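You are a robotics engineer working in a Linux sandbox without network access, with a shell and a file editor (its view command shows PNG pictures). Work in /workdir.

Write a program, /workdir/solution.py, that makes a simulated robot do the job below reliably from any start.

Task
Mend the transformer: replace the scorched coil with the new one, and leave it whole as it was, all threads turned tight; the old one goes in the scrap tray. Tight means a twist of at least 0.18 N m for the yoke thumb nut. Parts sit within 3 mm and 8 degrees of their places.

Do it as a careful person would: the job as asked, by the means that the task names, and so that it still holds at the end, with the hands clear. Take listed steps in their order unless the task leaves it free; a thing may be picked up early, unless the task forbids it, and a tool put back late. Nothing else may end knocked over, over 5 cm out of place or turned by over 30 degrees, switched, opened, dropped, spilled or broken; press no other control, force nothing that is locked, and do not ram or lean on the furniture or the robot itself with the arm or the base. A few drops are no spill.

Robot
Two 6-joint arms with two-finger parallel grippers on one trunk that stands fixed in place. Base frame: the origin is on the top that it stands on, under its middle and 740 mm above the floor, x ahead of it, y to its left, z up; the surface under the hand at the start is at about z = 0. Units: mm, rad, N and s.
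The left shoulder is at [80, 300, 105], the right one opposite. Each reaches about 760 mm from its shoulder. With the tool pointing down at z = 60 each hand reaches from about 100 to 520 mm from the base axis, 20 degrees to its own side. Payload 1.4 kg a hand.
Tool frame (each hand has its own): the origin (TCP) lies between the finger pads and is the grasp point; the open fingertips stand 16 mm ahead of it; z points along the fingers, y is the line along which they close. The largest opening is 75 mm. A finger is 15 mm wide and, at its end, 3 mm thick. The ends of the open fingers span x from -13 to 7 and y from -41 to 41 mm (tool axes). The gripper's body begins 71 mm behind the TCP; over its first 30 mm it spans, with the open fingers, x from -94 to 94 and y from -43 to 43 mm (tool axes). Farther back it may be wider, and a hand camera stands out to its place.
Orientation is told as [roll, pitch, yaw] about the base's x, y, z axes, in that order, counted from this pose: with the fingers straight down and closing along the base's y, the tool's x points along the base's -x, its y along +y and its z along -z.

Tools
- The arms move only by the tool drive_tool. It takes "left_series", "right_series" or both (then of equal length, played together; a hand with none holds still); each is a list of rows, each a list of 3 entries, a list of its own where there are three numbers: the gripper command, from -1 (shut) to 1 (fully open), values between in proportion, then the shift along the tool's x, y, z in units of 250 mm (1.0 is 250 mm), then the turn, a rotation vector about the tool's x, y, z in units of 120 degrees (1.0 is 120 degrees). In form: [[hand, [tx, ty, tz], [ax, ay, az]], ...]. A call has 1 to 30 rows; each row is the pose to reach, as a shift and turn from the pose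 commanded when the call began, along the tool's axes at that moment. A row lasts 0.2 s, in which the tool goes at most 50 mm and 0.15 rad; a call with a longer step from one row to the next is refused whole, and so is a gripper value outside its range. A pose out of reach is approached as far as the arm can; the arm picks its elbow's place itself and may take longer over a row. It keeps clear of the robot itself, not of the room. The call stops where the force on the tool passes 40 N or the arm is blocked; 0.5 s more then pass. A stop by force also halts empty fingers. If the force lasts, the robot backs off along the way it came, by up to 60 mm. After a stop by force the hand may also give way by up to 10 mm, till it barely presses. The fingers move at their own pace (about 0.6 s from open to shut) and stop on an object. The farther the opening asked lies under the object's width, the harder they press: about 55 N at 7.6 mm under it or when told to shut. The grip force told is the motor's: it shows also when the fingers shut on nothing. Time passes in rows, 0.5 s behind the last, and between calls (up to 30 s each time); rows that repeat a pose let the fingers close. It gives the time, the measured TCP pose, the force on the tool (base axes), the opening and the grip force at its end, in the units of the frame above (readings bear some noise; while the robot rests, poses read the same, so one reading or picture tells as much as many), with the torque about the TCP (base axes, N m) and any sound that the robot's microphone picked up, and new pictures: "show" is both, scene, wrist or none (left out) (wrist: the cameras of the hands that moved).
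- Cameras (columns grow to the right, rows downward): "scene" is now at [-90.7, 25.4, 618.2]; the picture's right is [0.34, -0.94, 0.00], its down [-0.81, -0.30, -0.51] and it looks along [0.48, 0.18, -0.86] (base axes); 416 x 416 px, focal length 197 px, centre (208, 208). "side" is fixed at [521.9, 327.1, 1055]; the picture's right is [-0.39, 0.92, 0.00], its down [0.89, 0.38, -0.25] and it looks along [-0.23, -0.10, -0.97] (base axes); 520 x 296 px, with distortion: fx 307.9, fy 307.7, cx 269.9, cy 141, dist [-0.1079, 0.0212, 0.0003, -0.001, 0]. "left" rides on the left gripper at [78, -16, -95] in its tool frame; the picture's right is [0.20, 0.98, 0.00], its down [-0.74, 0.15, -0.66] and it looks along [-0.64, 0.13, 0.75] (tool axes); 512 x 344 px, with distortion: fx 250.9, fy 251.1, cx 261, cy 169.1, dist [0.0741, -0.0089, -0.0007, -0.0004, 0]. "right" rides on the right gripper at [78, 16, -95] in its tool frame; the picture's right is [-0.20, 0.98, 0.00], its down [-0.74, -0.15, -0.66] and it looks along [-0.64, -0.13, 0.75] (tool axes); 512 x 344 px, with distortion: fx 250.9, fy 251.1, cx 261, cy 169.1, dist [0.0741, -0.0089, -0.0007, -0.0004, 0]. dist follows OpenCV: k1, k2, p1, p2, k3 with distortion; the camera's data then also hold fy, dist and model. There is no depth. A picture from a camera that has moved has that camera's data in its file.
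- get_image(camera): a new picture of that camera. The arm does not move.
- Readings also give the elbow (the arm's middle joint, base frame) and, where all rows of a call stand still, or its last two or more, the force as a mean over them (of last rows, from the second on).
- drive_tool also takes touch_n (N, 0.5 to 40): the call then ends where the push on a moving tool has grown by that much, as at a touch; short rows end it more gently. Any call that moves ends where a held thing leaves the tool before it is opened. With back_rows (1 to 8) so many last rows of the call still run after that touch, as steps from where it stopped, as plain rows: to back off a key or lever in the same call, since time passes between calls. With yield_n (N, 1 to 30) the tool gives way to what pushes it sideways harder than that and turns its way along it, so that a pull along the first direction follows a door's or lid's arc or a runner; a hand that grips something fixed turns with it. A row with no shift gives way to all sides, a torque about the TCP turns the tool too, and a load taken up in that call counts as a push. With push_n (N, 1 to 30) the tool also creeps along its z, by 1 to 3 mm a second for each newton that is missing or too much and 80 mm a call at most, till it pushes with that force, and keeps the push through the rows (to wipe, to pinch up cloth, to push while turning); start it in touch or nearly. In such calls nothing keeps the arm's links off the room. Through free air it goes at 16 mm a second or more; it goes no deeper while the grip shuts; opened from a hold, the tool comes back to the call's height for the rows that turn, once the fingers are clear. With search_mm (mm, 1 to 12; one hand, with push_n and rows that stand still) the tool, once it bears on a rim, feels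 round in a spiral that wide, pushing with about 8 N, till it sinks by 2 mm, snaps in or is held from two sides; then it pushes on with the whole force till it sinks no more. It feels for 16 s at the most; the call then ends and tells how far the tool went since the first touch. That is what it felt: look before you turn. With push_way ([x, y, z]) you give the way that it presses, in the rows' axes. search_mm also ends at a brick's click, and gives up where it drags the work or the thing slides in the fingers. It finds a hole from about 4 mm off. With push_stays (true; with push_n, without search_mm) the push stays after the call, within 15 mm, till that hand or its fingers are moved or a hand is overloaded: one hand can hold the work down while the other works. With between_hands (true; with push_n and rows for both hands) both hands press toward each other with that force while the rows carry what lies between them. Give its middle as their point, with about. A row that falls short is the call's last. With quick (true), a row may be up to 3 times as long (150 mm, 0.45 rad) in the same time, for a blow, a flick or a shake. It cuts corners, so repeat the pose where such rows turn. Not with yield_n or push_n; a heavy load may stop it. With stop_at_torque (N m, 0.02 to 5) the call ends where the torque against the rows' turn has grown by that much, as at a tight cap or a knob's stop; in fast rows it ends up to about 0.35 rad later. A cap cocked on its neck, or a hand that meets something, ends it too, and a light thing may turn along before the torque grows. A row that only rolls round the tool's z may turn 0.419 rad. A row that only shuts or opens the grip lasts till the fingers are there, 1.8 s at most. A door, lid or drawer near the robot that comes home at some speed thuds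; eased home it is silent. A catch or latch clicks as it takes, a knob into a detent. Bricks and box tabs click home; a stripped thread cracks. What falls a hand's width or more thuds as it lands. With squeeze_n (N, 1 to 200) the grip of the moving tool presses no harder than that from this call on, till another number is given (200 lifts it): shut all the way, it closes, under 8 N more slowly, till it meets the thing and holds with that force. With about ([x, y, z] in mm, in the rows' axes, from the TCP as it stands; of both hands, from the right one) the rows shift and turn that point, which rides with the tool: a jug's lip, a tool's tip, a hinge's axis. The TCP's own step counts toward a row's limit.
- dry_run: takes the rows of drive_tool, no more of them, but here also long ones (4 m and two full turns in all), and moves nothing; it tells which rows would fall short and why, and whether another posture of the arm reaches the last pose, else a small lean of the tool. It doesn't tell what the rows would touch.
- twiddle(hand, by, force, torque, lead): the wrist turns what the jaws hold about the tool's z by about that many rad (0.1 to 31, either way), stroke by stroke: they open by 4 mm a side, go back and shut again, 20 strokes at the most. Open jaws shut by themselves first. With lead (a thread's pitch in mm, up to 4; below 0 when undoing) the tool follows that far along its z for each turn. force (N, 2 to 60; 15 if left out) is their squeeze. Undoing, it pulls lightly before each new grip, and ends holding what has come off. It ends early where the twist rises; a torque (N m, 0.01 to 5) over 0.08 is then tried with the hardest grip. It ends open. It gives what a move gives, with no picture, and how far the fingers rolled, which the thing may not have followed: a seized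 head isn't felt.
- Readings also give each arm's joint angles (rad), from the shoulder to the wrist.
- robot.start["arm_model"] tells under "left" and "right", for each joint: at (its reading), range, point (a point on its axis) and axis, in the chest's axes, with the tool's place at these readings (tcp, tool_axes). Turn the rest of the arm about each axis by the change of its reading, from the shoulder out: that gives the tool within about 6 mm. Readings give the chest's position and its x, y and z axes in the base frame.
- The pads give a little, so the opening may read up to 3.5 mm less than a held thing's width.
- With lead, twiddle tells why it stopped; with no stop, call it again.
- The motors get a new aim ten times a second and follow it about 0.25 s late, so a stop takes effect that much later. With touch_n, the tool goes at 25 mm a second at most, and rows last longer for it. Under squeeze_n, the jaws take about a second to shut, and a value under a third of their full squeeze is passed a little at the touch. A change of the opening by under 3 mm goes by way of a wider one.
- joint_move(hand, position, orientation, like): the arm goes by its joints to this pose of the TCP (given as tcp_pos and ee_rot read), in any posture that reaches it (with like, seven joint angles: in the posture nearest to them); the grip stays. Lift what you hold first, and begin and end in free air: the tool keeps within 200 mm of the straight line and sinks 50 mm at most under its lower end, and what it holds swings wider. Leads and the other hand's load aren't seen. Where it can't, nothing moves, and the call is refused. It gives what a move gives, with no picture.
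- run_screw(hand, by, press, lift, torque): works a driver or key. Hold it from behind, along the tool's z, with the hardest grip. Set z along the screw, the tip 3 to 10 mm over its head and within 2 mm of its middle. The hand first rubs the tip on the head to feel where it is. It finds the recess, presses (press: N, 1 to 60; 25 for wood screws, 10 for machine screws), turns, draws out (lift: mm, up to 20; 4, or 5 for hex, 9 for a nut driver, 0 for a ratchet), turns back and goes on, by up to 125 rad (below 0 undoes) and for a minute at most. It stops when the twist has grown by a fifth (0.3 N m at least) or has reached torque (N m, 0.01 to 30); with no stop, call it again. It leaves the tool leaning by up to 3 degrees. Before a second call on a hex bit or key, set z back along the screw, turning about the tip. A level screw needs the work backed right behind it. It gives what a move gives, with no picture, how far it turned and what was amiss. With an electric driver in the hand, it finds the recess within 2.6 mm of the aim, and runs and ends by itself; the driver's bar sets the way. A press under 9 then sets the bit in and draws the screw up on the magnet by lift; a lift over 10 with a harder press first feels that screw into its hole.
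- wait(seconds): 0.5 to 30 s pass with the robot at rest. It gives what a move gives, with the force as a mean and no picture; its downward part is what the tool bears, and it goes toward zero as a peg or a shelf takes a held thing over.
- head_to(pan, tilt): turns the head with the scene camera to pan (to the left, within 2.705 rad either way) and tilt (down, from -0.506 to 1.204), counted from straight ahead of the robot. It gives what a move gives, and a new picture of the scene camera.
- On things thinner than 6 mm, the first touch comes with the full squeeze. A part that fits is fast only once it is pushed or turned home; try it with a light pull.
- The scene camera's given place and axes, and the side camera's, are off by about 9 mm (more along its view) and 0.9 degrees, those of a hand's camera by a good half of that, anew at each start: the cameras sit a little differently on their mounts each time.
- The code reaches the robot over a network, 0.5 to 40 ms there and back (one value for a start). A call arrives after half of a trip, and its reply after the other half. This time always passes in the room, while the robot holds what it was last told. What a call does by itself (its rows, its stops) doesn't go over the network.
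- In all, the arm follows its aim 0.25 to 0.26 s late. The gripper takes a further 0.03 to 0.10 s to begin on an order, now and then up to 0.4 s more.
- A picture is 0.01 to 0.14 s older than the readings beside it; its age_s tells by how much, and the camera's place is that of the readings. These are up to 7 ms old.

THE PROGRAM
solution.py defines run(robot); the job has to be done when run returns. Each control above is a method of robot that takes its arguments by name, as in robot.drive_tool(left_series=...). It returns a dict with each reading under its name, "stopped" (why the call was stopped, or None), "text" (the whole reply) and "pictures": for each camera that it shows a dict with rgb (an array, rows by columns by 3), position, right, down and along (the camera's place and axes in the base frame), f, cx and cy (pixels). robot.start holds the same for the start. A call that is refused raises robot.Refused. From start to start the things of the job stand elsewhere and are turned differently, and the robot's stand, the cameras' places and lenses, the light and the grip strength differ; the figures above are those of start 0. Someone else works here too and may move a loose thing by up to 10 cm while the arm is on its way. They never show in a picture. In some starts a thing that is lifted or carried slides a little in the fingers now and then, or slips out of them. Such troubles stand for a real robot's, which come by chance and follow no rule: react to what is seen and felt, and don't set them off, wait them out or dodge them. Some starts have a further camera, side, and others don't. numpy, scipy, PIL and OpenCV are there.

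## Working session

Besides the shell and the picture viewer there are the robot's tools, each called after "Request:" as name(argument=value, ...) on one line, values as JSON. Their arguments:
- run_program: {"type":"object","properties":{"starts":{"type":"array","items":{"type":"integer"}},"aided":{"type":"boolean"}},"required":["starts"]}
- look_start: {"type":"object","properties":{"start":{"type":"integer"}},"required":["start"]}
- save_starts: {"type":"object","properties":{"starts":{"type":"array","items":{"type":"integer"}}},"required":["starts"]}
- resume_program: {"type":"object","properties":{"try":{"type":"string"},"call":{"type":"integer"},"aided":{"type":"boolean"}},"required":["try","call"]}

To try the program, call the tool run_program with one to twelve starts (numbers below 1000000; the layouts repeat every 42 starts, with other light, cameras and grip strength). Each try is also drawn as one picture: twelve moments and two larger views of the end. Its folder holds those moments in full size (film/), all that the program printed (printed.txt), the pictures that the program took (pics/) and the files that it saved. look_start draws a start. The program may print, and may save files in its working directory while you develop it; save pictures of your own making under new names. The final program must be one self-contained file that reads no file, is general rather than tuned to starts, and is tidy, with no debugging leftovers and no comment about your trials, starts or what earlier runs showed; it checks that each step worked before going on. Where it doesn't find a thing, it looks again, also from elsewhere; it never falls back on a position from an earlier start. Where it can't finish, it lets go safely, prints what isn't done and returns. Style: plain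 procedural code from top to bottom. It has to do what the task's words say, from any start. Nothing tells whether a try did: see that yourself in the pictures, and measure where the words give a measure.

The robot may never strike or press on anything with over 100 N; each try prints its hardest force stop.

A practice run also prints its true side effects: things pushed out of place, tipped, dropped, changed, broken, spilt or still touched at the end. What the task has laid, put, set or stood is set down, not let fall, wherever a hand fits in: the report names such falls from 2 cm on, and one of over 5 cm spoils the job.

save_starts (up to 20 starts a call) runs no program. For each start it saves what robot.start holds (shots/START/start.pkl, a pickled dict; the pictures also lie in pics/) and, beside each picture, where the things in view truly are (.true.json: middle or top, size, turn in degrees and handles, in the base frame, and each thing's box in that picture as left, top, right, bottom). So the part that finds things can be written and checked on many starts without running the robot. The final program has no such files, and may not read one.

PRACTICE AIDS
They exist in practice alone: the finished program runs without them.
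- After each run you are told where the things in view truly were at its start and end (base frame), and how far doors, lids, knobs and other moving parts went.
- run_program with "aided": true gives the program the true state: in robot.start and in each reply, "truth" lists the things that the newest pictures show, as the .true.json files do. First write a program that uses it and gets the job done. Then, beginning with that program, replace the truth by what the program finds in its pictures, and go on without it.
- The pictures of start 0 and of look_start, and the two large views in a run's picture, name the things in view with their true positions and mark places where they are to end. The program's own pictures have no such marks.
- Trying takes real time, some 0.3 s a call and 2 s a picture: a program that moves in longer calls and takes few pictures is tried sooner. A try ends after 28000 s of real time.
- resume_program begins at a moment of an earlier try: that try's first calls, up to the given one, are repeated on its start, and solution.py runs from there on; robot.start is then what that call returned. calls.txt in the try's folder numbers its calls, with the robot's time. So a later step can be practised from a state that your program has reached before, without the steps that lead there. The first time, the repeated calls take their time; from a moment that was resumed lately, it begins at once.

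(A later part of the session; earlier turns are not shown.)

```bash
cd /workdir
mkdir -p src && cat > src/a_geom.py <<'E'
import cv2
import numpy as np
from numpy.linalg import inv, norm
from scipy.spatial import ConvexHull
from scipy.spatial.transform import Rotation

UP = np.array([0.0, 0.0, 1.0])
DOWN_AXES = np.diag([-1.0, 1.0, -1.0])
RANDOM = np.random.default_rng(0)


# ---------------------------------------------------------------- poses (4 x 4 matrices, mm)

def pose(place=(0, 0, 0), axes=np.eye(3)):
    m = np.eye(4)
    m[:3, :3], m[:3, 3] = axes, place
    return m


def turn(vector):
    return cv2.Rodrigues(np.array(vector, float))[0]


def turn_of(axes):
    return Rotation.from_matrix(axes).as_rotvec()


def twist(six):
    return pose(six[:3], turn(six[3:]))


def twist_of(m):
    return np.r_[m[:3, 3], turn_of(m[:3, :3])]


def flat(x, y, z=0.0, yaw=0.0):
    return pose((x, y, z), turn(UP * yaw))


def yaw_of(m):
    return np.arctan2(m[1, 0] - m[0, 1], m[0, 0] + m[1, 1])


def lean_of(m):
    return np.arccos(np.clip(m[2, 2], -1, 1))


def carry(m, points):
    return points @ m[:3, :3].T + m[:3, 3]


def heading(angle):
    return np.array([np.cos(angle), np.sin(angle), 0.0])


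def wrap(angle, period=2 * np.pi):
    return (angle + period / 2) % period - period / 2
E
cat > src/b_shapes.py <<'E'


# ---------------------------------------------------------------- shapes, built from convex solids

BENCH, PLATE, BRASS, RED, BLUE, BROWN, COPPER, IRON, STEEL, FINGER, HOLE, OTHER = range(12)


def solid(corners, paint, step=2.5):
    """A convex solid: its face planes, and points along its edges with the two faces that meet there."""
    corners = np.array(corners, float)
    hull = ConvexHull(corners)
    edges = []
    for i, beside in enumerate(hull.neighbors):
        for k, j in enumerate(beside):
            one, other = hull.equations[i, :3], hull.equations[j, :3]
            a, b = corners[np.delete(hull.simplices[i], k)]
            if i < j and one @ other < 0.9999 and norm(b - a) > 0.3:
                count = max(1, round(norm(b - a) / step))
                edges += [np.r_[a + (b - a) * (n + 0.5) / count, (b - a) / norm(b - a), one, other]
                          for n in range(count)]
    return np.unique(hull.equations.round(5), axis=0), np.array(edges), paint


def box(x, y, half_x, half_y, low, high, paint, step=2.5):
    return solid([(x + i * half_x, y + j * half_y, z) for i in (-1, 1) for j in (-1, 1) for z in (low, high)],
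                 paint, step)


def drum(x, y, radius, low, high, paint, sides=16):
    radius /= np.cos(np.pi / sides) ** (2 / 3)
    return solid([heading(2 * np.pi * k / sides) * radius + (x, y, z) for k in range(sides) for z in (low, high)],
                 paint, 2.0)


def shape(solids):
    return {"planes": np.vstack([s[0] for s in solids]),
            "first": np.cumsum([0] + [len(s[0]) for s in solids[:-1]]),
            "edges": np.vstack([s[1] for s in solids]),
            "owner": np.concatenate([np.full(len(s[1]), i) for i, s in enumerate(solids)]),
            "paints": np.array([s[2] for s in solids])}
E
cat > src/d_vision.py <<'E'


# ---------------------------------------------------------------- pictures

def project(view, points):
    """Pixels of points given in the camera's axes."""
    depth = np.maximum(points[..., 2], 1.0)
    x, y = points[..., 0] / depth, points[..., 1] / depth
    k1, k2, p1, p2, k3 = view["dist"]
    r = np.minimum(x * x + y * y, 2.5)
    gain = 1 + r * (k1 + r * (k2 + r * k3))
    return np.stack([view["cx"] + view["f"] * (x * gain + 2 * p1 * x * y + p2 * (r + 2 * x * x)),
                     view["cy"] + view["fy"] * (y * gain + 2 * p2 * x * y + p1 * (r + 2 * y * y))], -1)


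def sight(view, pixel):
    """The line of sight through a pixel, in the camera's axes."""
    lens = np.array([[view["f"], 0, view["cx"]], [0, view["fy"], view["cy"]], [0, 0, 1]])
    return np.r_[cv2.undistortPoints(np.array([[pixel]], float), lens, view["dist"])[0, 0], 1]


def within(view, pixels, rim=0):
    height, width = view["rgb"].shape[:2]
    return np.all((pixels >= rim) & (pixels <= np.array([width, height]) - 1 - rim), axis=-1)


def read(image, pixels):
    pixels = pixels.astype(np.float32)
    return cv2.remap(image, pixels[..., 0], pixels[..., 1], cv2.INTER_LINEAR, borderMode=cv2.BORDER_REPLICATE)


def tones(rgb):
    """Each pixel's brightness, redness and blueness, as logarithms relative to the green bench."""
    log = np.log(cv2.GaussianBlur(rgb, (0, 0), 0.7) + 8)
    tone = np.stack([log.mean(2), log[..., 0] - log[..., 1], log[..., 2] - log[..., 1]], -1)
    bench = np.array([4.85, -0.29, -0.15])
    for spread in (2.0, 1.3, 1.0):
        near = np.all(np.abs(tone - bench) < np.array([0.4, 0.08, 0.06]) * spread, -1) & (tone[..., 1] < -0.14)
        if near.sum() > 1500:
            bench = np.median(tone[near], 0)
    return (tone - bench).astype(np.float32)


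def make_view(picture):
    """A picture with its lens, its camera's pose and, for each paint, how well each pixel matches it."""
    rgb = picture["rgb"].astype(np.float32)
    tone = tones(rgb)
    likely = np.empty((OTHER + 1,) + rgb.shape[:2], np.float32)
    for paint, (middle, spread) in enumerate(PAINT_TONES):
        off = (((tone - np.float32(middle)) / np.float32(spread)) ** 2).sum(-1)
        likely[paint] = (1 + off / 8) ** -5.5 / np.prod(spread)
    axes = Rotation.from_matrix(np.array([picture[k] for k in ("right", "down", "along")]).T).as_matrix()
    likely /= likely.sum(0)
    return {"rgb": rgb, "paint": likely, "camera": pose(picture["position"], axes),
            "f": picture["f"], "fy": picture.get("fy", picture["f"]), "cx": picture["cx"], "cy": picture["cy"],
            "dist": np.array(picture.get("dist", np.zeros(5)), float)}


# ---------------------------------------------------------------- fitting a shape's outline to a picture

def cast(body, seen, rays):
    """How far along each ray (camera's axes) a shape at the pose `seen` is hit, and which of its solids."""
    normals = (body["planes"][:, :3] @ seen[:3, :3].T).astype(np.float32)
    height = (body["planes"][:, 3] - normals @ seen[:3, 3]).astype(np.float32)
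    slope = normals @ rays.T.astype(np.float32)
    slope[np.abs(slope) < 1e-6] = 1e-6
    reach = -height[:, None] / slope
    enter = np.maximum.reduceat(np.where(slope < 0, reach, 0), body["first"])
    leave = np.minimum.reduceat(np.where(slope > 0, reach, np.inf), body["first"])
    enter[enter >= leave] = np.inf
    return enter.min(0), enter.argmin(0)


def outline(view, body, seen, others, clear=2.0):
    """The shape's visible outline: points, a way outward from each, and the paints inside and outside."""
    points, along, one, other = (body["edges"][:, k:k + 3] for k in (0, 3, 6, 9))
    look = points - inv(seen)[:3, 3]
    ahead = carry(seen, points)
    keep = ((one * look).sum(1) * (other * look).sum(1) < 0) & (ahead[:, 2] > 20)
    keep &= within(view, project(view, ahead), 4) & (norm(ahead[:, :2], axis=1) < 1.5 * ahead[:, 2])
    points, ahead, owner = points[keep], ahead[keep], body["owner"][keep]
    outward = np.cross(along[keep], look[keep])
    outward *= (np.sign((outward * (one + other)[keep]).sum(1)) / norm(outward, axis=1))[:, None]
    outward *= ahead[:, 2:] / view["f"]
    rays = np.vstack([carry(seen, points + outward * k) for k in (-clear, -0.3, 0.3, clear)])
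    depth, hit = cast(body, seen, rays)
    paint = np.where(np.isfinite(depth), body["paints"][hit], BENCH)
    for other_body, other_seen in others:
        other_depth, other_hit = cast(other_body, other_seen, rays)
        nearer = other_depth < depth
        paint[nearer], depth[nearer], hit[nearer] = other_body["paints"][other_hit[nearer]], other_depth[nearer], -1
    paint, hit, depth = paint.reshape(4, -1), hit.reshape(4, -1), depth.reshape(4, -1)
    keep = (hit[1] == owner) & np.isfinite(depth[1]) & (depth[2] > 0.98)
    keep &= (paint[0] == paint[1]) & (paint[2] == paint[3]) & (paint[1] != paint[2])
    keep &= (paint[1] != OTHER) & (paint[2] != OTHER)
    return points[keep], outward[keep], paint[1][keep], paint[2][keep]


def contrast(maps, inner, outer, at_inner, at_outer):
    """From -1 to 1: how well the pixels on the two sides of outline points have the paints expected."""
    height, width = maps.shape[1:]

    def lead(pixels):
        x = np.clip(np.rint(pixels[..., 0]).astype(int), 0, width - 1)
        y = np.clip(np.rint(pixels[..., 1]).astype(int), 0, height - 1)
        return maps[inner, y, x] - maps[outer, y, x]
    return (lead(at_inner) - lead(at_outer)) / 2


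def rough_fit(view, body, seen, others, spread, levels=(6.0, 4.0, 2.5, 1.5), tries=500):
    """Search poses round `seen`; the columns of `spread` are its likely errors (twists in the shape's axes)."""
    guess, middle, width = seen, np.zeros(spread.shape[1]), np.eye(spread.shape[1])
    for blur in levels:
        maps = np.array([cv2.GaussianBlur(m, (0, 0), blur * 0.7) for m in view["paint"]])
        points, outward, inner, outer = outline(view, body, seen, others)
        if len(points) < 12:
            break
        pick = RANDOM.permutation(len(points))[:220]
        points, outward, inner, outer = points[pick], outward[pick], inner[pick], outer[pick]
        sides = np.vstack([points - outward * (1 + blur / 2), points + outward * (1 + blur / 2)])
        for _ in range(3):
            draws = middle + RANDOM.normal(size=(tries, len(middle))) @ width.T
            moves = draws @ spread.T
            turned = sides @ Rotation.from_rotvec(moves[:, 3:]).as_matrix().transpose(0, 2, 1)
            pixels = project(view, carry(guess, turned + moves[:, None, :3]))
            match = contrast(maps, inner, outer, pixels[:, :len(points)], pixels[:, len(points):]).mean(1)
            best = draws[np.argsort(0.002 * (draws ** 2).sum(1) - match)[:tries // 16]]
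            middle = best.mean(0)
            width = np.linalg.cholesky(np.cov(best.T) * 1.4 + width @ width.T * 0.08)
        seen = guess @ twist(spread @ middle)
    return seen


def measure_edges(view, body, seen, others, reach):
    """For each outline point: the offset of the picture's edge (px), its weight, and its change with a twist."""
    points, outward, inner, outer = outline(view, body, seen, others)
    if len(points) < 8:
        return points, np.zeros(0), np.zeros(0), np.zeros((0, 6))
    pixels = project(view, carry(seen, points))
    slope = np.stack([project(view, carry(seen, points + 0.01 * e)) - pixels for e in np.eye(3)], 1) / 0.01
    along = np.einsum("nk,nkp->np", np.cross(outward, points - inv(seen)[:3, 3]), slope)
    normal = along[:, ::-1] * (1, -1) / norm(along, axis=1)[:, None]
    normal *= np.sign((np.einsum("nk,nkp->np", outward, slope) * normal).sum(1))[:, None]
    steps = np.arange(-reach - 1.5, reach + 1.6, 0.5)
    line = pixels[:, None] + normal[:, None] * steps[None, :, None]
    beside = normal[:, None, ::-1] * (1, -1)
    colours = sum(read(view["rgb"], line + beside * k) for k in (-1, 0, 1)) / 3
    steep = norm(colours[:, 4:] - colours[:, :-4], axis=2)
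    line, steps = line[:, 3:-3], steps[3:-3]
    before, here, after = steep[:, :-2], steep[:, 1:-1], steep[:, 2:]
    fits = contrast(view["paint"], inner[:, None], outer[:, None], line - 2.5 * normal[:, None],
                    line + 2.5 * normal[:, None])
    merit = np.where((here >= before) & (here > after), here / (here + 25) * np.clip(fits + 0.15, 0, 0.8), 0)
    rows, best = np.arange(len(points)), (merit * np.exp(-(steps / reach) ** 2)).argmax(1)
    before, here, after = before[rows, best], here[rows, best], after[rows, best]
    offset = steps[best] + 0.25 * np.clip((before - after) / np.minimum(before - 2 * here + after, -1e-3), -1, 1)
    shift = np.einsum("nkp,np->nk", slope, normal)
    return points, offset, merit[rows, best] / 0.6, np.c_[shift, np.cross(points, shift)]


def fine_fit(view, body, seen, others, spread, guess=None, reaches=(5, 4, 3, 2, 2)):
    """Refine a pose on the picture's edges. Gives it, the share of the outline found, and its information."""
    guess = seen if guess is None else guess
    amount = np.linalg.pinv(spread) @ twist_of(inv(guess) @ seen)
    for reach in reaches:
        points, offset, merit, change = measure_edges(view, body, seen, others, reach)
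        if not len(offset):
            return seen, 0.0, np.zeros((6, 6))
        step, slope = np.zeros(len(amount)), change @ spread
        for _ in range(4):
            miss = offset - slope @ step
            weight = 0.6 * merit / (1 + (miss / (0.3 * reach)) ** 2) ** 2
            step = np.linalg.solve(slope.T * weight @ slope + np.eye(len(step)), slope.T * weight @ offset - amount)
        amount = amount + step
        seen = guess @ twist(spread @ amount)
    found = np.mean(np.minimum(merit * 3, 1) * (np.abs(miss) < 1.0))
    return seen, found, change.T * weight @ change
E
cat > src/c_parts.py <<'E'


PAINT_TONES = [((0, 0, 0), (0.22, 0.045, 0.035)),
               ((-0.5, 0.2, 0.32), (0.3, 0.06, 0.08)),
               ((-0.45, 0.45, -0.8), (0.4, 0.13, 0.3)),
               ((-0.8, 1.5, 0.0), (0.4, 0.35, 0.15)),
               ((-0.55, -0.45, 0.8), (0.4, 0.25, 0.2)),
               ((-1.0, 0.48, 0.05), (0.35, 0.1, 0.1)),
               ((-0.8, 0.85, -0.6), (0.35, 0.2, 0.3)),
               ((-1.0, 0.2, 0.12), (0.35, 0.07, 0.06)),
               ((-0.05, 0.26, 0.13), (0.4, 0.06, 0.05)),
               ((-1.2, 0.22, 0.12), (0.25, 0.06, 0.05)),
               ((-1.7, 0.3, 0.0), (0.5, 0.15, 0.2)),
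               ((-0.5, 0.3, 0.1), (0.9, 0.6, 0.6))]

D = dict(plate_z=5, strap_y=12, strap_lo=99, bar_x=53, bar_y=14, bar_hi=97, nut_lo=108, dot_x=39, dot_y=-40, dot_r=7, flange=2, wind=23, screw_x=30,
         stud_r=3, cheek_x=58, cheek_y=25, core_y=14, bore=15.5, nut_r=13, collar=7, nut_bore=3, plate_x=110, plate_y=55, coil=25, leg_x=39, strap_x=100)


def coil_solids(x, low, paint):
    w, c = D['wind'], 6
    winding = [(x + i * a, j * b, z) for a, b in ((w, w - c), (w - c, w)) for i in (-1, 1) for j in (-1, 1)
               for z in (low + D['flange'], low + 44 - D['flange'])]
    return [box(x, 0, D['coil'], D['coil'], low, low + D['flange'], paint), box(x, 0, D['coil'], D['coil'], low + 44 - D['flange'], low + 44, paint),
            solid(winding, OTHER, 30), box(x, 0, D['bore'], D['bore'], low + 44, low + 44.1, HOLE)]


def nut_solids(x, low):
    return [drum(x, 0, D['nut_r'], low + D['nut_lo'] - 103, low + 16, BRASS, 24), drum(x, 0, D['collar'], low, low + D['nut_lo'] - 103, BRASS, 8),
            drum(x, 0, D['nut_bore'], low + 16, low + 16.1, HOLE, 12)]


def yoke_solids():
    return [box(0, 0, D['strap_x'], D['strap_y'], D['strap_lo'], 103, STEEL), box(0, 0, D['bar_x'], D['bar_y'], 79, D['bar_hi'], IRON)] + [
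        drum(s * D['screw_x'], 0, 1.4, 103, 103.1, HOLE, 8) for s in (-1, 1)]


def core_solids():
    solids = [box(0, 0, D['plate_x'], D['plate_y'], 0, D['plate_z'], PLATE, 3.5), box(0, 0, D['cheek_x'], D['cheek_y'], D['plate_z'], 33, OTHER, 30)]
    for s, paint in ((-1, RED), (1, BLUE)):
        solids += [drum(s * D['dot_x'], D['dot_y'], D['dot_r'], D['plate_z'], D['plate_z'] + 0.1, paint), drum(s * 88, 0, D['stud_r'], D['plate_z'], 114, OTHER, 8),
                   box(s * D['leg_x'], 0, 14, 14, 33, 79, IRON)]
    return solids + coil_solids(-D['leg_x'], 33, RED)


def whole():
    return shape(core_solids() + coil_solids(D['leg_x'], 33, BROWN) + yoke_solids() + nut_solids(-88, 103) + nut_solids(88, 103))


FING = np.array([[17.0, 3, -7, 2.2], [-13, 4.5, -14, 7.2], [-50, 4, -24, 24.3], [-61, 4, -26, 24.3]])


def fingers(gap, grow=0):
    solids = []
    for s in (-1, 1):
        rings = [[(x, s * (gap / 2 + y), z + grow) for x in (near + grow, far - grow) for y in (-grow, thick + grow)] for z, near, far, thick in FING]
        solids += [solid(a + b, OTHER if grow else FINGER, 1.5) for a, b in zip(rings, rings[1:])]
    solids += [box(-13, gap / 2 - 8, 17 + grow, 33 + grow, -75, -61 + grow, OTHER, 30), box(-13, 0, 14, 50, -90, -68 + grow, OTHER, 30)]
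    return shape(solids)


def mount(hand):
    s = 1 if hand == 'left' else -1
    axes = np.array([[0.2025 * s, 0.9793, 0], [-0.7353, 0.152 * s, -0.6605], [-0.6468, 0.1337 * s, 0.7508]]).T
    return pose((78.4, -16.2 * s, -96.05), Rotation.from_matrix(axes).as_matrix())
E
cat > dev/vis.py <<'E'
import pickle,sys,time,glob,os
for f in ('a_geom','b_shapes','c_parts','d_vision'): exec(open(f'/workdir/src/{f}.py').read())
np.set_printoptions(precision=2,suppress=True,linewidth=200)
def rot_of(rpy): return Rotation.from_euler('xyz',rpy).as_matrix()@DOWN_AXES
def draw(view,body,seen,others=(),k=2,im=None,col=(0,255,255),gam=0.7):
    if im is None: im=cv2.resize((255*(view['rgb'][:,:,::-1]/255.)**gam).astype(np.uint8),None,fx=k,fy=k,interpolation=cv2.INTER_CUBIC)
    P=outline(view,body,seen,others)[0];uv=(project(view,carry(seen,P))+.5)*k-.5
    for u in uv: cv2.circle(im,(int(round(u[0]*4)),int(round(u[1]*4))),3,col,-1,cv2.LINE_AA,2)
    return im
def grid(ims,cols,out='/workdir/dev/m.png'):
    H=max(i.shape[0] for i in ims);W=max(i.shape[1] for i in ims)
    ims=[cv2.copyMakeBorder(i,0,H-i.shape[0],0,W-i.shape[1],0) for i in ims]
    while len(ims)%cols: ims.append(ims[0]*0)
    cv2.imwrite(out,np.vstack([np.hstack(ims[i:i+cols]) for i in range(0,len(ims),cols)]))
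RUNS=['006_start0']+['007_start%d'%s for s in (1,2,3,7,10,17)]
def load(run): return pickle.load(open(f'/workdir/runs/{run}/log.pkl','rb'))
def true_pose(r,name):
    t=[t for t in r['truth'] if t['name']==name and 'centre' in t]
    return flat(*t[0]['centre'][:2],0,np.radians(t[0]['yaw'])) if t else None
def adj(m):
    A=np.zeros((6,6));R=m[:3,:3];p=m[:3,3];A[:3,:3]=A[3:,3:]=R;A[:3,3:]=np.cross(p,R.T).T;return A
E
cat > dev/t4.py <<'E'
from vis import *
# mean mount from the readings
for h in('left','right'):
    E=[]
    for s in range(42):
        if s==23: continue
        d=pickle.load(open(f'shots/{s}/start.pkl','rb')); v=d['pictures'][h]
        C=pose(v['position'],Rotation.from_matrix(np.array([v[k] for k in('right','down','along')]).T).as_matrix())
        E.append(twist_of(inv(mount(h))@inv(pose(d[h+'_tcp_pos'],rot_of(d[h+'_ee_rot'])))@C))
    E=np.array(E);print(h,E.mean(0)*[1,1,1,1e3,1e3,1e3],E.std(0)*[1,1,1,1e3,1e3,1e3]); print((mount(h)@twist(E.mean(0))).round(4).tolist())
ims=[]
for run in RUNS[:6]:
    L=load(run); l=[l for l in L if l['tag']=='fing'][0]; h=l['h']; v=make_view(l['r']['pictures'][h]); F=fingers(l['r'][h+'_finger_gap'])
    S=np.diag([3.5,3.5,3.5,0,0,0.])[:,:3]; S=np.c_[S,adj(mount(h))[:,3:]*0.006]
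    t=time.time();g=inv(mount(h)); m=rough_fit(v,F,g,[],S); t1=time.time(); m,q,_=fine_fit(v,F,m,[],S,g); print(run,twist_of(inv(m)@g)*[1,1,1,57,57,57],q,t1-t,time.time()-t1)
    ims.append(draw(v,F,m,k=1.5)[120:])
grid(ims,2)
E
python3 dev/t4.py
```

```text
left [-0.11  0.39  0.71  5.25  0.22 -0.38] [0.93 0.58 0.74 1.16 0.96 0.99]
[[0.2029, -0.7386, -0.6429, 77.6369], [0.9792, 0.1531, 0.1331, -16.1554], [0.0001, -0.6565, 0.7543, -95.7734], [0.0, 0.0, 0.0, 1.0]]
right [ 0.07 -0.32  1.4   5.24 -0.38  0.41] [0.23 0.22 1.55 0.99 1.24 0.99]
[[-0.203, -0.7386, -0.6429, 77.7131], [0.9792, -0.1531, -0.1333, 16.1331], [0.0, -0.6566, 0.7543, -94.7901], [0.0, 0.0, 0.0, 1.0]]
006_start0 [ 0.07  4.57  0.03 -0.08 -0.24 -0.09] 0.5225683 0.17735671997070312 0.013500690460205078
007_start1 [ 5.2  -4.02 -4.48  0.24 -0.25 -0.08] 0.45951664 0.1513383388519287 0.012180089950561523
007_start2 [-6.19 -2.21  1.99  0.13 -0.22 -0.  ] 0.39875737 0.14532470703125 0.012314319610595703
007_start3 [ 2.9  -5.63 -0.68 -0.02  0.    0.12] 0.45723173 0.1428980827331543 0.012111186981201172
007_start7 [-1.12 -0.57  5.99  0.26 -0.15 -0.07] 0.471828 0.13710570335388184 0.012085199356079102
007_start10 [-0.4   0.86 -2.46  0.25 -0.21 -0.16] 0.36965263 0.13956642150878906 0.012490987777709961
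```

View /workdir/dev/m.png

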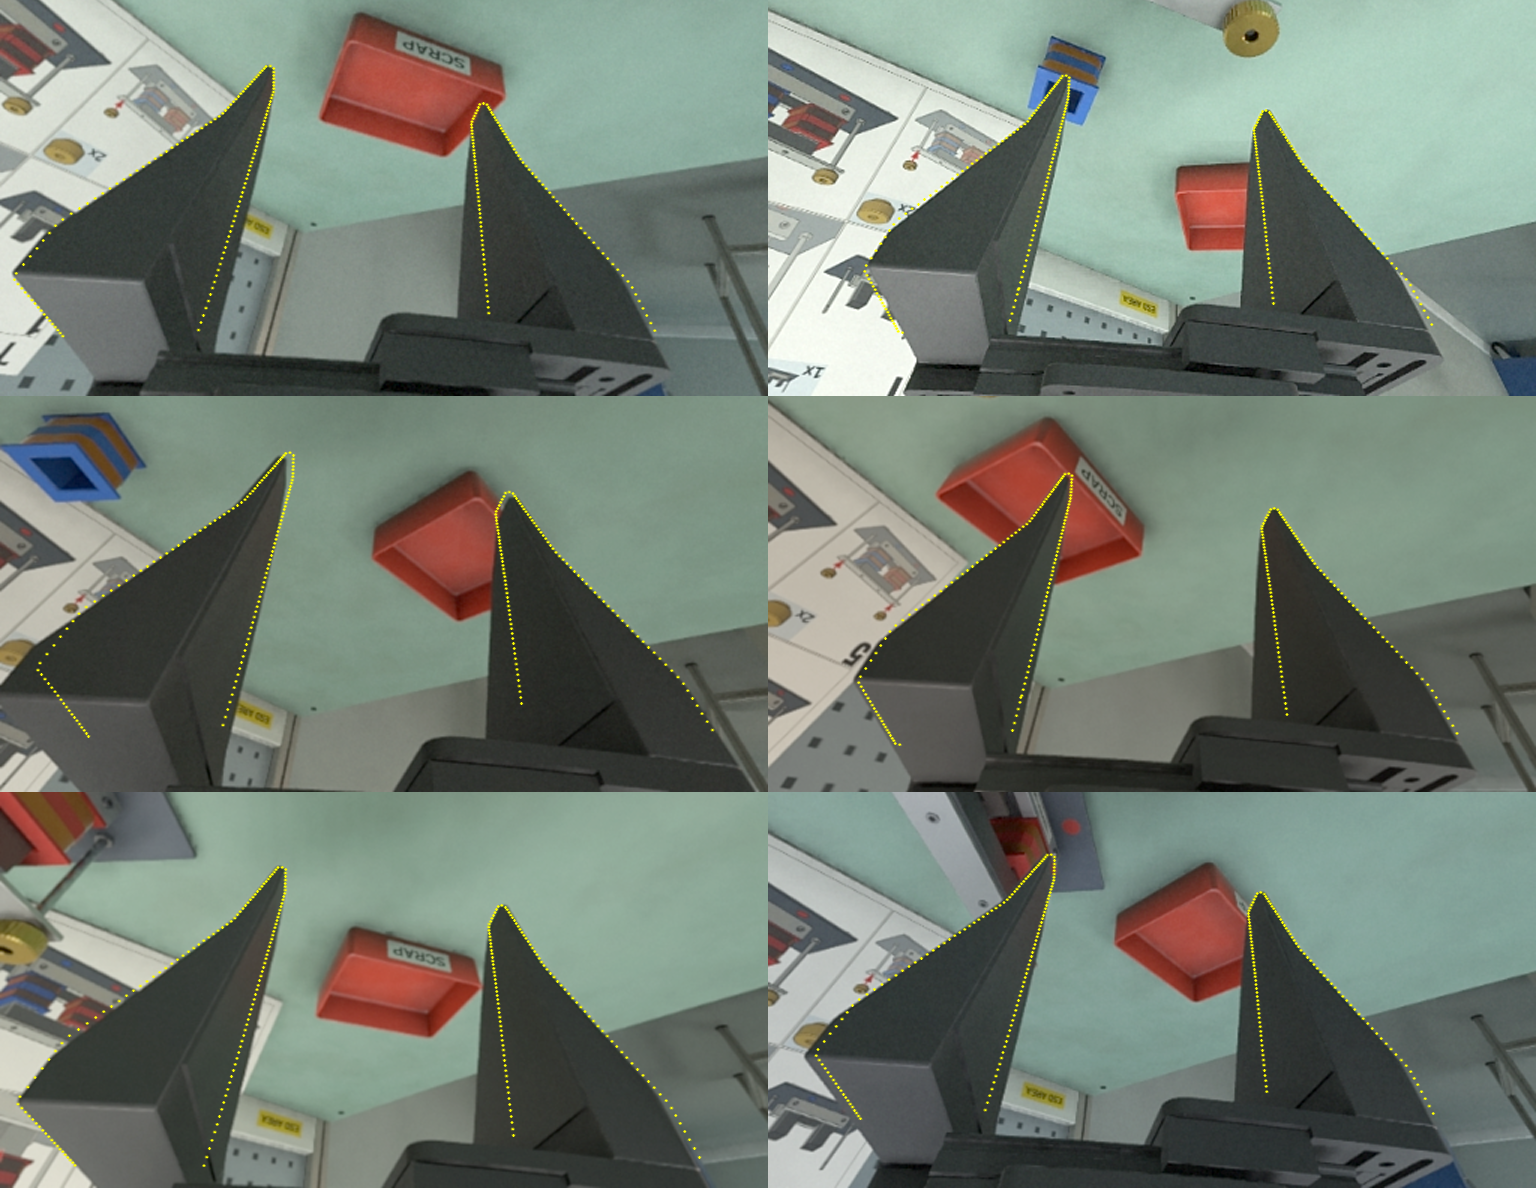

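```bash
cd /workdir && cat >> dev/vis.py <<'E'
from scipy.spatial import cKDTree
def out2d(view,body,seen,others,clear=2.0):
    points,outward,inner,outer=outline(view,body,seen,others,clear)
    px=project(view,carry(seen,points))
    slope=np.stack([project(view,carry(seen,points+0.01*e))-px for e in np.eye(3)],1)/0.01
    along=np.einsum("nk,nkp->np",np.cross(outward,points-inv(seen)[:3,3]),slope)
    n=along[:,::-1]*(1,-1)/norm(along,axis=1)[:,None]
    n*=np.sign((np.einsum("nk,nkp->np",outward,slope)*n).sum(1))[:,None]
    return px,n,inner,outer
def dshape(view,body,bodies,eps,seen,others):
    px,n,i,o=out2d(view,body,seen,others); Jm=np.zeros((len(px),len(bodies)))
    for k,b in enumerate(bodies):
        p2,n2,i2,o2=out2d(view,b,seen,others)
        if len(p2)==0: continue
        d,j=cKDTree(np.c_[p2,n2*8,i2*50]).query(np.c_[px,n*8,i*50])
        v=((p2[j]-px)*(n+n2[j])/2).sum(1)/eps
        Jm[:,k]=np.where((d<5)&(np.abs(v)>0.02)&(np.abs(v)<8),v,0)
    return Jm
def nominal(r,h):
    v=r['pictures'][h]
    C=pose(v['position'],Rotation.from_matrix(np.array([v[k] for k in('right','down','along')]).T).as_matrix())
    return inv(pose(r[h+'_tcp_pos'],rot_of(r[h+'_ee_rot'])))@C
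E
python3 - <<'E'
import re
s=open('/workdir/src/c_parts.py').read()
s=s.replace("[[0.2025 * s, 0.9793, 0], [-0.7353, 0.152 * s, -0.6605], [-0.6468, 0.1337 * s, 0.7508]]","[[0.203 * s, 0.9792, 0], [-0.7386, 0.1531 * s, -0.6565], [-0.6429, 0.1332 * s, 0.7543]]").replace("(78.4, -16.2 * s, -96.05)","(77.7, -16.15 * s, -95.3)")
s=s.replace("FING = np.array([[17.0, 3, -7, 2.2], [-13, 4.5, -14, 7.2], [-50, 4, -24, 24.3], [-61, 4, -26, 24.3]])","FING = np.array([[16.5, 3.5, -7, 2.2], [4, 4, -13.5, 4.3], [-13, 4.5, -21, 7.2], [-32, 4.5, -28, 16], [-50, 4, -34, 24.3], [-61, 4, -36, 24.3]])")
open('/workdir/src/c_parts.py','w').write(s)
E
cat > dev/t5.py <<'E'
from vis import *
import vis
G=[]
for run in RUNS:
    L=[l for l in load(run) if l['tag']=='fing']; h=L[0]['h']
    G.append(dict(h=h,v=[(make_view(l['r']['pictures'][h]),l['r'][h+'_finger_gap']) for l in L],name=run))
zs=[]
for s in range(42):
    if s==23: continue
    d=pickle.load(open(f'shots/{s}/start.pkl','rb'))
    zs.append((nominal(d,'left')[2,3].round(1),nominal(d,'right')[2,3].round(1)))
    for h in('left','right'):
        v=make_view(d['pictures'][h]); v['paint']=v['paint'].astype(np.float16)
        G.append(dict(h=h,v=[(v,d[h+'_finger_gap'])],name=f'{s}{h}'))
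print(np.array(zs).T)
def spread(h): return np.c_[np.diag([3.5,3.5,3.5,0,0,0.])[:,:3],adj(mount(h))[:,3:]*0.006]
F0=FING.copy(); free=[(i,j) for i in range(6) for j in range(4) if (j>0 or i in(0,2,4))]
for it in range(7):
    cache={}
    def mk(gap):
        g=round(gap,1)
        if g not in cache:
            bs=[]
            for i,j in free:
                FING[i,j]+=0.3;bs.append(fingers(g));FING[i,j]-=0.3
            cache[g]=(fingers(g),bs)
        return cache[g]
    H=np.zeros((len(free),)*2);b=np.zeros(len(free));Q=[];A=[]
    for n,g in enumerate(G):
        h=g['h'];S=spread(h);g0=inv(mount(h))
        if n>=7 and it<3: continue
        v,gap=g['v'][0]
        if it in(0,1,3) :
            vv=dict(v,paint=v['paint'].astype(np.float32)); g['m']=rough_fit(vv,fingers(gap),g0,[],S)
        g['m'],q,_=fine_fit(v,fingers(gap),g['m'],[],S,g0);Q.append(q)
        am=np.linalg.pinv(S)@twist_of(inv(g0)@g['m']);A.append(twist_of(inv(g['m'])@g0))
        if it>=3 and q<0.5: continue
        Js=[];Jp=[];O=[];W=[]
        for v,gap in g['v']:
            B,bs=mk(gap); reach=12 if it<2 else 4 if it<5 else 2
            P,o,m,ch=measure_edges(v,B,g['m'],[],reach)
            Js.append(dshape(v,B,bs,0.3,g['m'],[]));Jp.append(ch@S);O.append(o);W.append(m/(1+(o/(0.4*reach))**2)**2)
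        Js,Jp,O,W=np.vstack(Js),np.vstack(Jp),np.concatenate(O),np.concatenate(W)*0.3
        Hpp=Jp.T*W@Jp+np.eye(6);Hsp=Js.T*W@Jp
        H+=Js.T*W@Js-Hsp@inv(Hpp)@Hsp.T;b+=Js.T*W@O-Hsp@inv(Hpp)@(Jp.T*W@O-am)
    cur=np.array([FING[k]-F0[k] for k in free])
    d=np.linalg.solve(H+np.eye(len(b))*(1/9+0.3),b-cur/9)
    for k,x in zip(free,d): FING[k]+=x
    A=np.array(A);Q=np.array(Q);print(it,np.percentile(Q,[10,50,90]),A[Q>0.4].mean(0)*[1,1,1,57,57,57],A[Q>0.4].std(0)*[1,1,1,57,57,57],flush=True)
print(FING.round(2).tolist()); print(Q)
ims=[draw(v,fingers(gap),G[n]['m'],k=1.5)[120:] for n,k in((0,0),(2,0),(2,2),(6,1),(6,2),(3,3)) for v,gap in [G[n]['v'][k]]]
grid(ims,2)
E
time python3 dev/t5.py
```

```text
[[-95.7 -95.7 -96.  -95.9 -95.9 -96.  -95.9 -96.1 -96.  -95.9 -96.3 -95.3 -96.2 -95.6 -95.7 -95.6 -95.6 -95.5 -95.9 -92.5 -96.  -96.1 -95.7 -96.1 -95.7 -95.9 -95.8 -95.9 -95.6 -95.7 -95.9 -96.
  -95.9 -95.9 -95.8 -95.9 -96.1 -95.8 -96.1 -95.9 -95.7]
 [-94.9 -94.7 -95.  -95.2 -94.7 -87.6 -95.  -95.3 -95.1 -94.6 -95.  -94.8 -94.8 -94.8 -94.7 -95.1 -95.  -94.8 -95.  -95.4 -94.9 -95.  -95.  -95.  -95.1 -95.  -94.7 -95.  -94.6 -94.8 -95.  -95.
  -95.1 -95.1 -95.2 -94.9 -95.  -95.  -95.3 -95.3 -95. ]]
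0 [0.42 0.46 0.52] [ 0.27 -0.73  0.04  0.04 -0.14 -0.03] [4.22 4.05 4.37 0.05 0.1  0.09]
1 [0.71 0.73 0.76] [ 2.91 -0.12 -1.11  0.1  -0.13 -0.04] [3.87 3.53 4.22 0.13 0.13 0.12]
2 [0.77 0.79 0.8 ] [ 3.15 -0.05 -0.58  0.1  -0.06 -0.08] [3.8  3.44 4.1  0.09 0.16 0.09]
3 [0.62 0.78 0.83] [ 0.97 -0.4   0.41 -0.02 -0.05 -0.  ] [4.61 3.06 4.85 0.21 0.13 0.16]
4 [0.65 0.81 0.86] [ 0.5  -0.34  0.44 -0.02 -0.01 -0.01] [4.59 3.08 4.82 0.22 0.14 0.16]
5 [0.67 0.82 0.87] [ 0.46 -0.3   0.39 -0.01 -0.01 -0.02] [4.57 3.09 4.82 0.22 0.14 0.17]
6 [0.68 0.82 0.88] [ 0.32 -0.31  0.36 -0.01 -0.01 -0.01] [4.58 3.07 4.84 0.23 0.14 0.17]
[[14.99, 6.03, -4.72, 2.49], [4.0, 7.22, -15.0, 3.66], [-13.42, 7.4, -27.23, 6.56], [-32.0, 8.18, -39.39, 13.45], [-50.82, 7.79, -44.83, 21.64], [-61.0, 4.76, -36.65, 24.52]]
[0.87 0.82 0.81 0.83 0.8  0.86 0.76 0.87 0.86 0.86 0.53 0.81 0.31 0.85 0.7  0.89 0.79 0.81 0.85 0.8  0.75 0.82 0.72 0.75 0.78 0.84 0.77 0.87 0.73 0.79 0.77 0.83 0.85 0.87 0.82 0.88 0.78 0.86 0.81
 0.88 0.84 0.85 0.59 0.82 0.55 0.93 0.83 0.88 0.29 0.83 0.73 0.79 0.8  0.87 0.33 0.9  0.8  0.85 0.71 0.86 0.82 0.88 0.78 0.86 0.88 0.81 0.77 0.86 0.44 0.8  0.73 0.89 0.82 0.84 0.74 0.82 0.82 0.73
 0.81 0.96 0.84 0.88 0.59 0.87 0.11 0.89 0.81 0.84 0.85]
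real	1m58.804s
user	3m15.233s
sys	0m1.832s
```

View /workdir/dev/m.png

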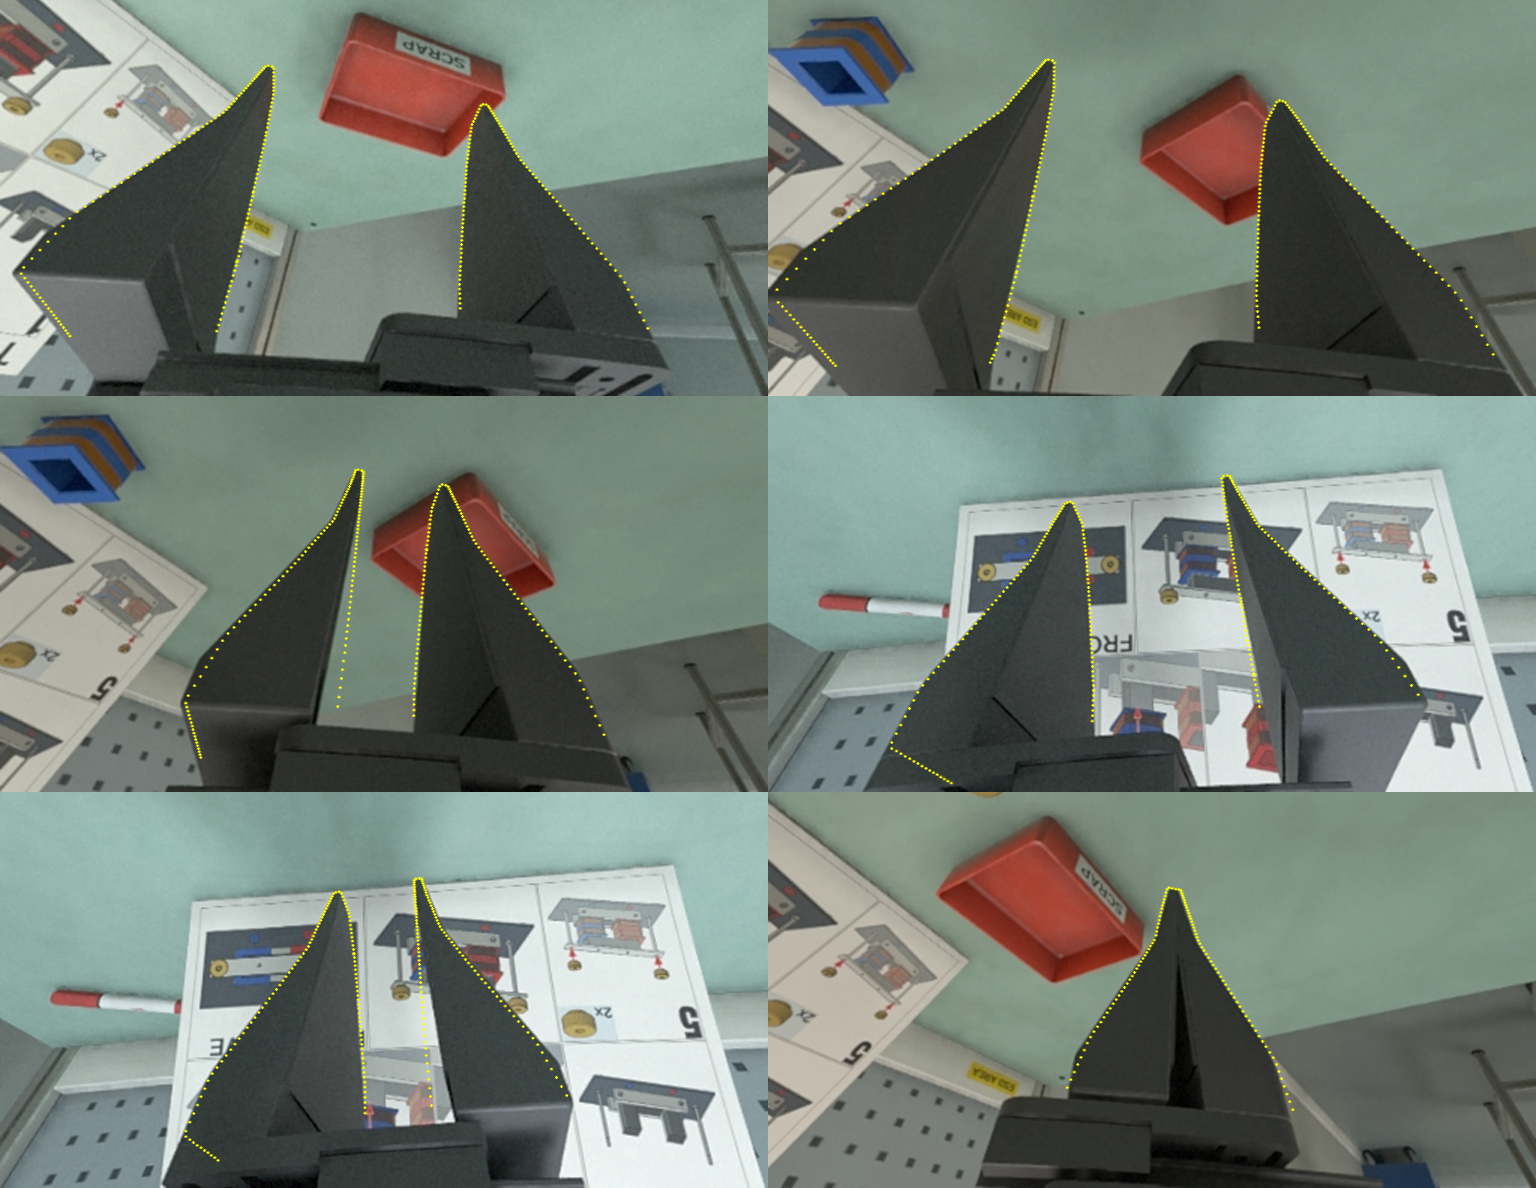

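```bash
cd /workdir && python3 - <<'E'
import re
s=open('/workdir/src/c_parts.py').read()
s=re.sub(r"FING = .*","FING = np.array([[16.0, 5, -4.5, 0, 2.5], [4, 5.5, -12, 0.3, 4], [-13, 6, -20, 0.8, 7.2], [-32, 6, -27, 1.5, 15], [-50, 6, -33, 2.2, 23.5], [-61, 6, -35, 2.5, 24]])",s)
s=s.replace("for y in (-grow, thick + grow)] for z, near, far, thick in FING]","for y in (inner - grow, outer + grow)] for z, near, far, inner, outer in FING]")
open('/workdir/src/c_parts.py','w').write(s)
s=open('/workdir/dev/t5.py').read()
s=s.replace("for j in range(4) if (j>0 or i in(0,2,4))","for j in range(5) if (j>0 or i in(0,2,4))").replace("range(7)","range(9)").replace("if it in(0,1,3)","if it in(0,1,3,5)").replace("print(np.array(zs).T)","").replace("0.006]","0.007]").replace("np.diag([3.5,3.5,3.5,0,0,0.])[:,:3]","adj(mount(h))[:,:3]*[3,3,6]").replace("it<5 else 2","it<6 else 2")
open('/workdir/dev/t5.py','w').write(s)
E
time python3 dev/t5.py
```

```text
0 [0.41 0.45 0.46] [ 1.54 -0.32 -1.06  0.12 -0.13 -0.07] [4.21 3.69 5.18 0.18 0.1  0.18]
1 [0.64 0.66 0.69] [ 3.33 -0.14 -1.33  0.12 -0.11 -0.04] [3.95 3.54 4.42 0.13 0.17 0.17]
2 [0.76 0.78 0.79] [ 4.52 -0.1  -1.35  0.12 -0.08 -0.03] [3.92 3.49 4.39 0.11 0.21 0.2 ]
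3 [0.67 0.8  0.84] [ 2.66 -0.41 -0.41 -0.01 -0.11  0.04] [4.7  3.05 5.19 0.26 0.18 0.18]
4 [0.74 0.82 0.86] [ 1.6  -0.35 -0.48 -0.01 -0.    0.04] [4.68 3.07 5.15 0.24 0.19 0.19]
5 [0.76 0.84 0.88] [ 1.21 -0.37 -0.51 -0.01 -0.01  0.05] [4.67 3.1  5.12 0.23 0.19 0.2 ]
6 [0.76 0.85 0.89] [ 1.1  -0.38 -0.57 -0.01 -0.01  0.05] [4.67 3.09 5.12 0.23 0.19 0.2 ]
7 [0.76 0.85 0.89] [ 0.95 -0.4  -0.61 -0.01 -0.01  0.04] [4.69 3.08 5.14 0.23 0.2  0.2 ]
8 [0.76 0.85 0.89] [ 0.94 -0.4  -0.66 -0.01 -0.    0.03] [4.69 3.08 5.14 0.23 0.2  0.2 ]
[[13.55, 6.84, -3.64, -0.19, 2.45], [4.0, 7.46, -12.75, -0.27, 3.79], [-13.35, 7.34, -27.44, 0.4, 6.88], [-32.0, 8.01, -44.3, 1.54, 13.88], [-50.62, 7.67, -51.62, 1.15, 21.99], [-61.0, 5.91, -34.98, 2.82, 23.85]]
[0.88 0.86 0.89 0.86 0.87 0.87 0.82 0.88 0.89 0.87 0.55 0.89 0.79 0.86 0.76 0.89 0.8  0.84 0.89 0.82 0.77 0.86 0.76 0.79 0.83 0.88 0.86 0.87 0.8  0.85 0.77 0.86 0.84 0.88 0.84 0.89 0.79 0.89 0.84
 0.86 0.85 0.87 0.62 0.85 0.8  0.89 0.86 0.89 0.31 0.89 0.82 0.8  0.81 0.89 0.36 0.87 0.82 0.86 0.76 0.89 0.84 0.88 0.84 0.89 0.89 0.85 0.81 0.88 0.26 0.83 0.78 0.88 0.83 0.88 0.77 0.86 0.84 0.7
 0.83 0.89 0.85 0.9  0.85 0.9  0.11 0.97 0.82 0.86 0.87]
real	3m48.759s
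user	6m13.563s
sys	0m3.155s
```

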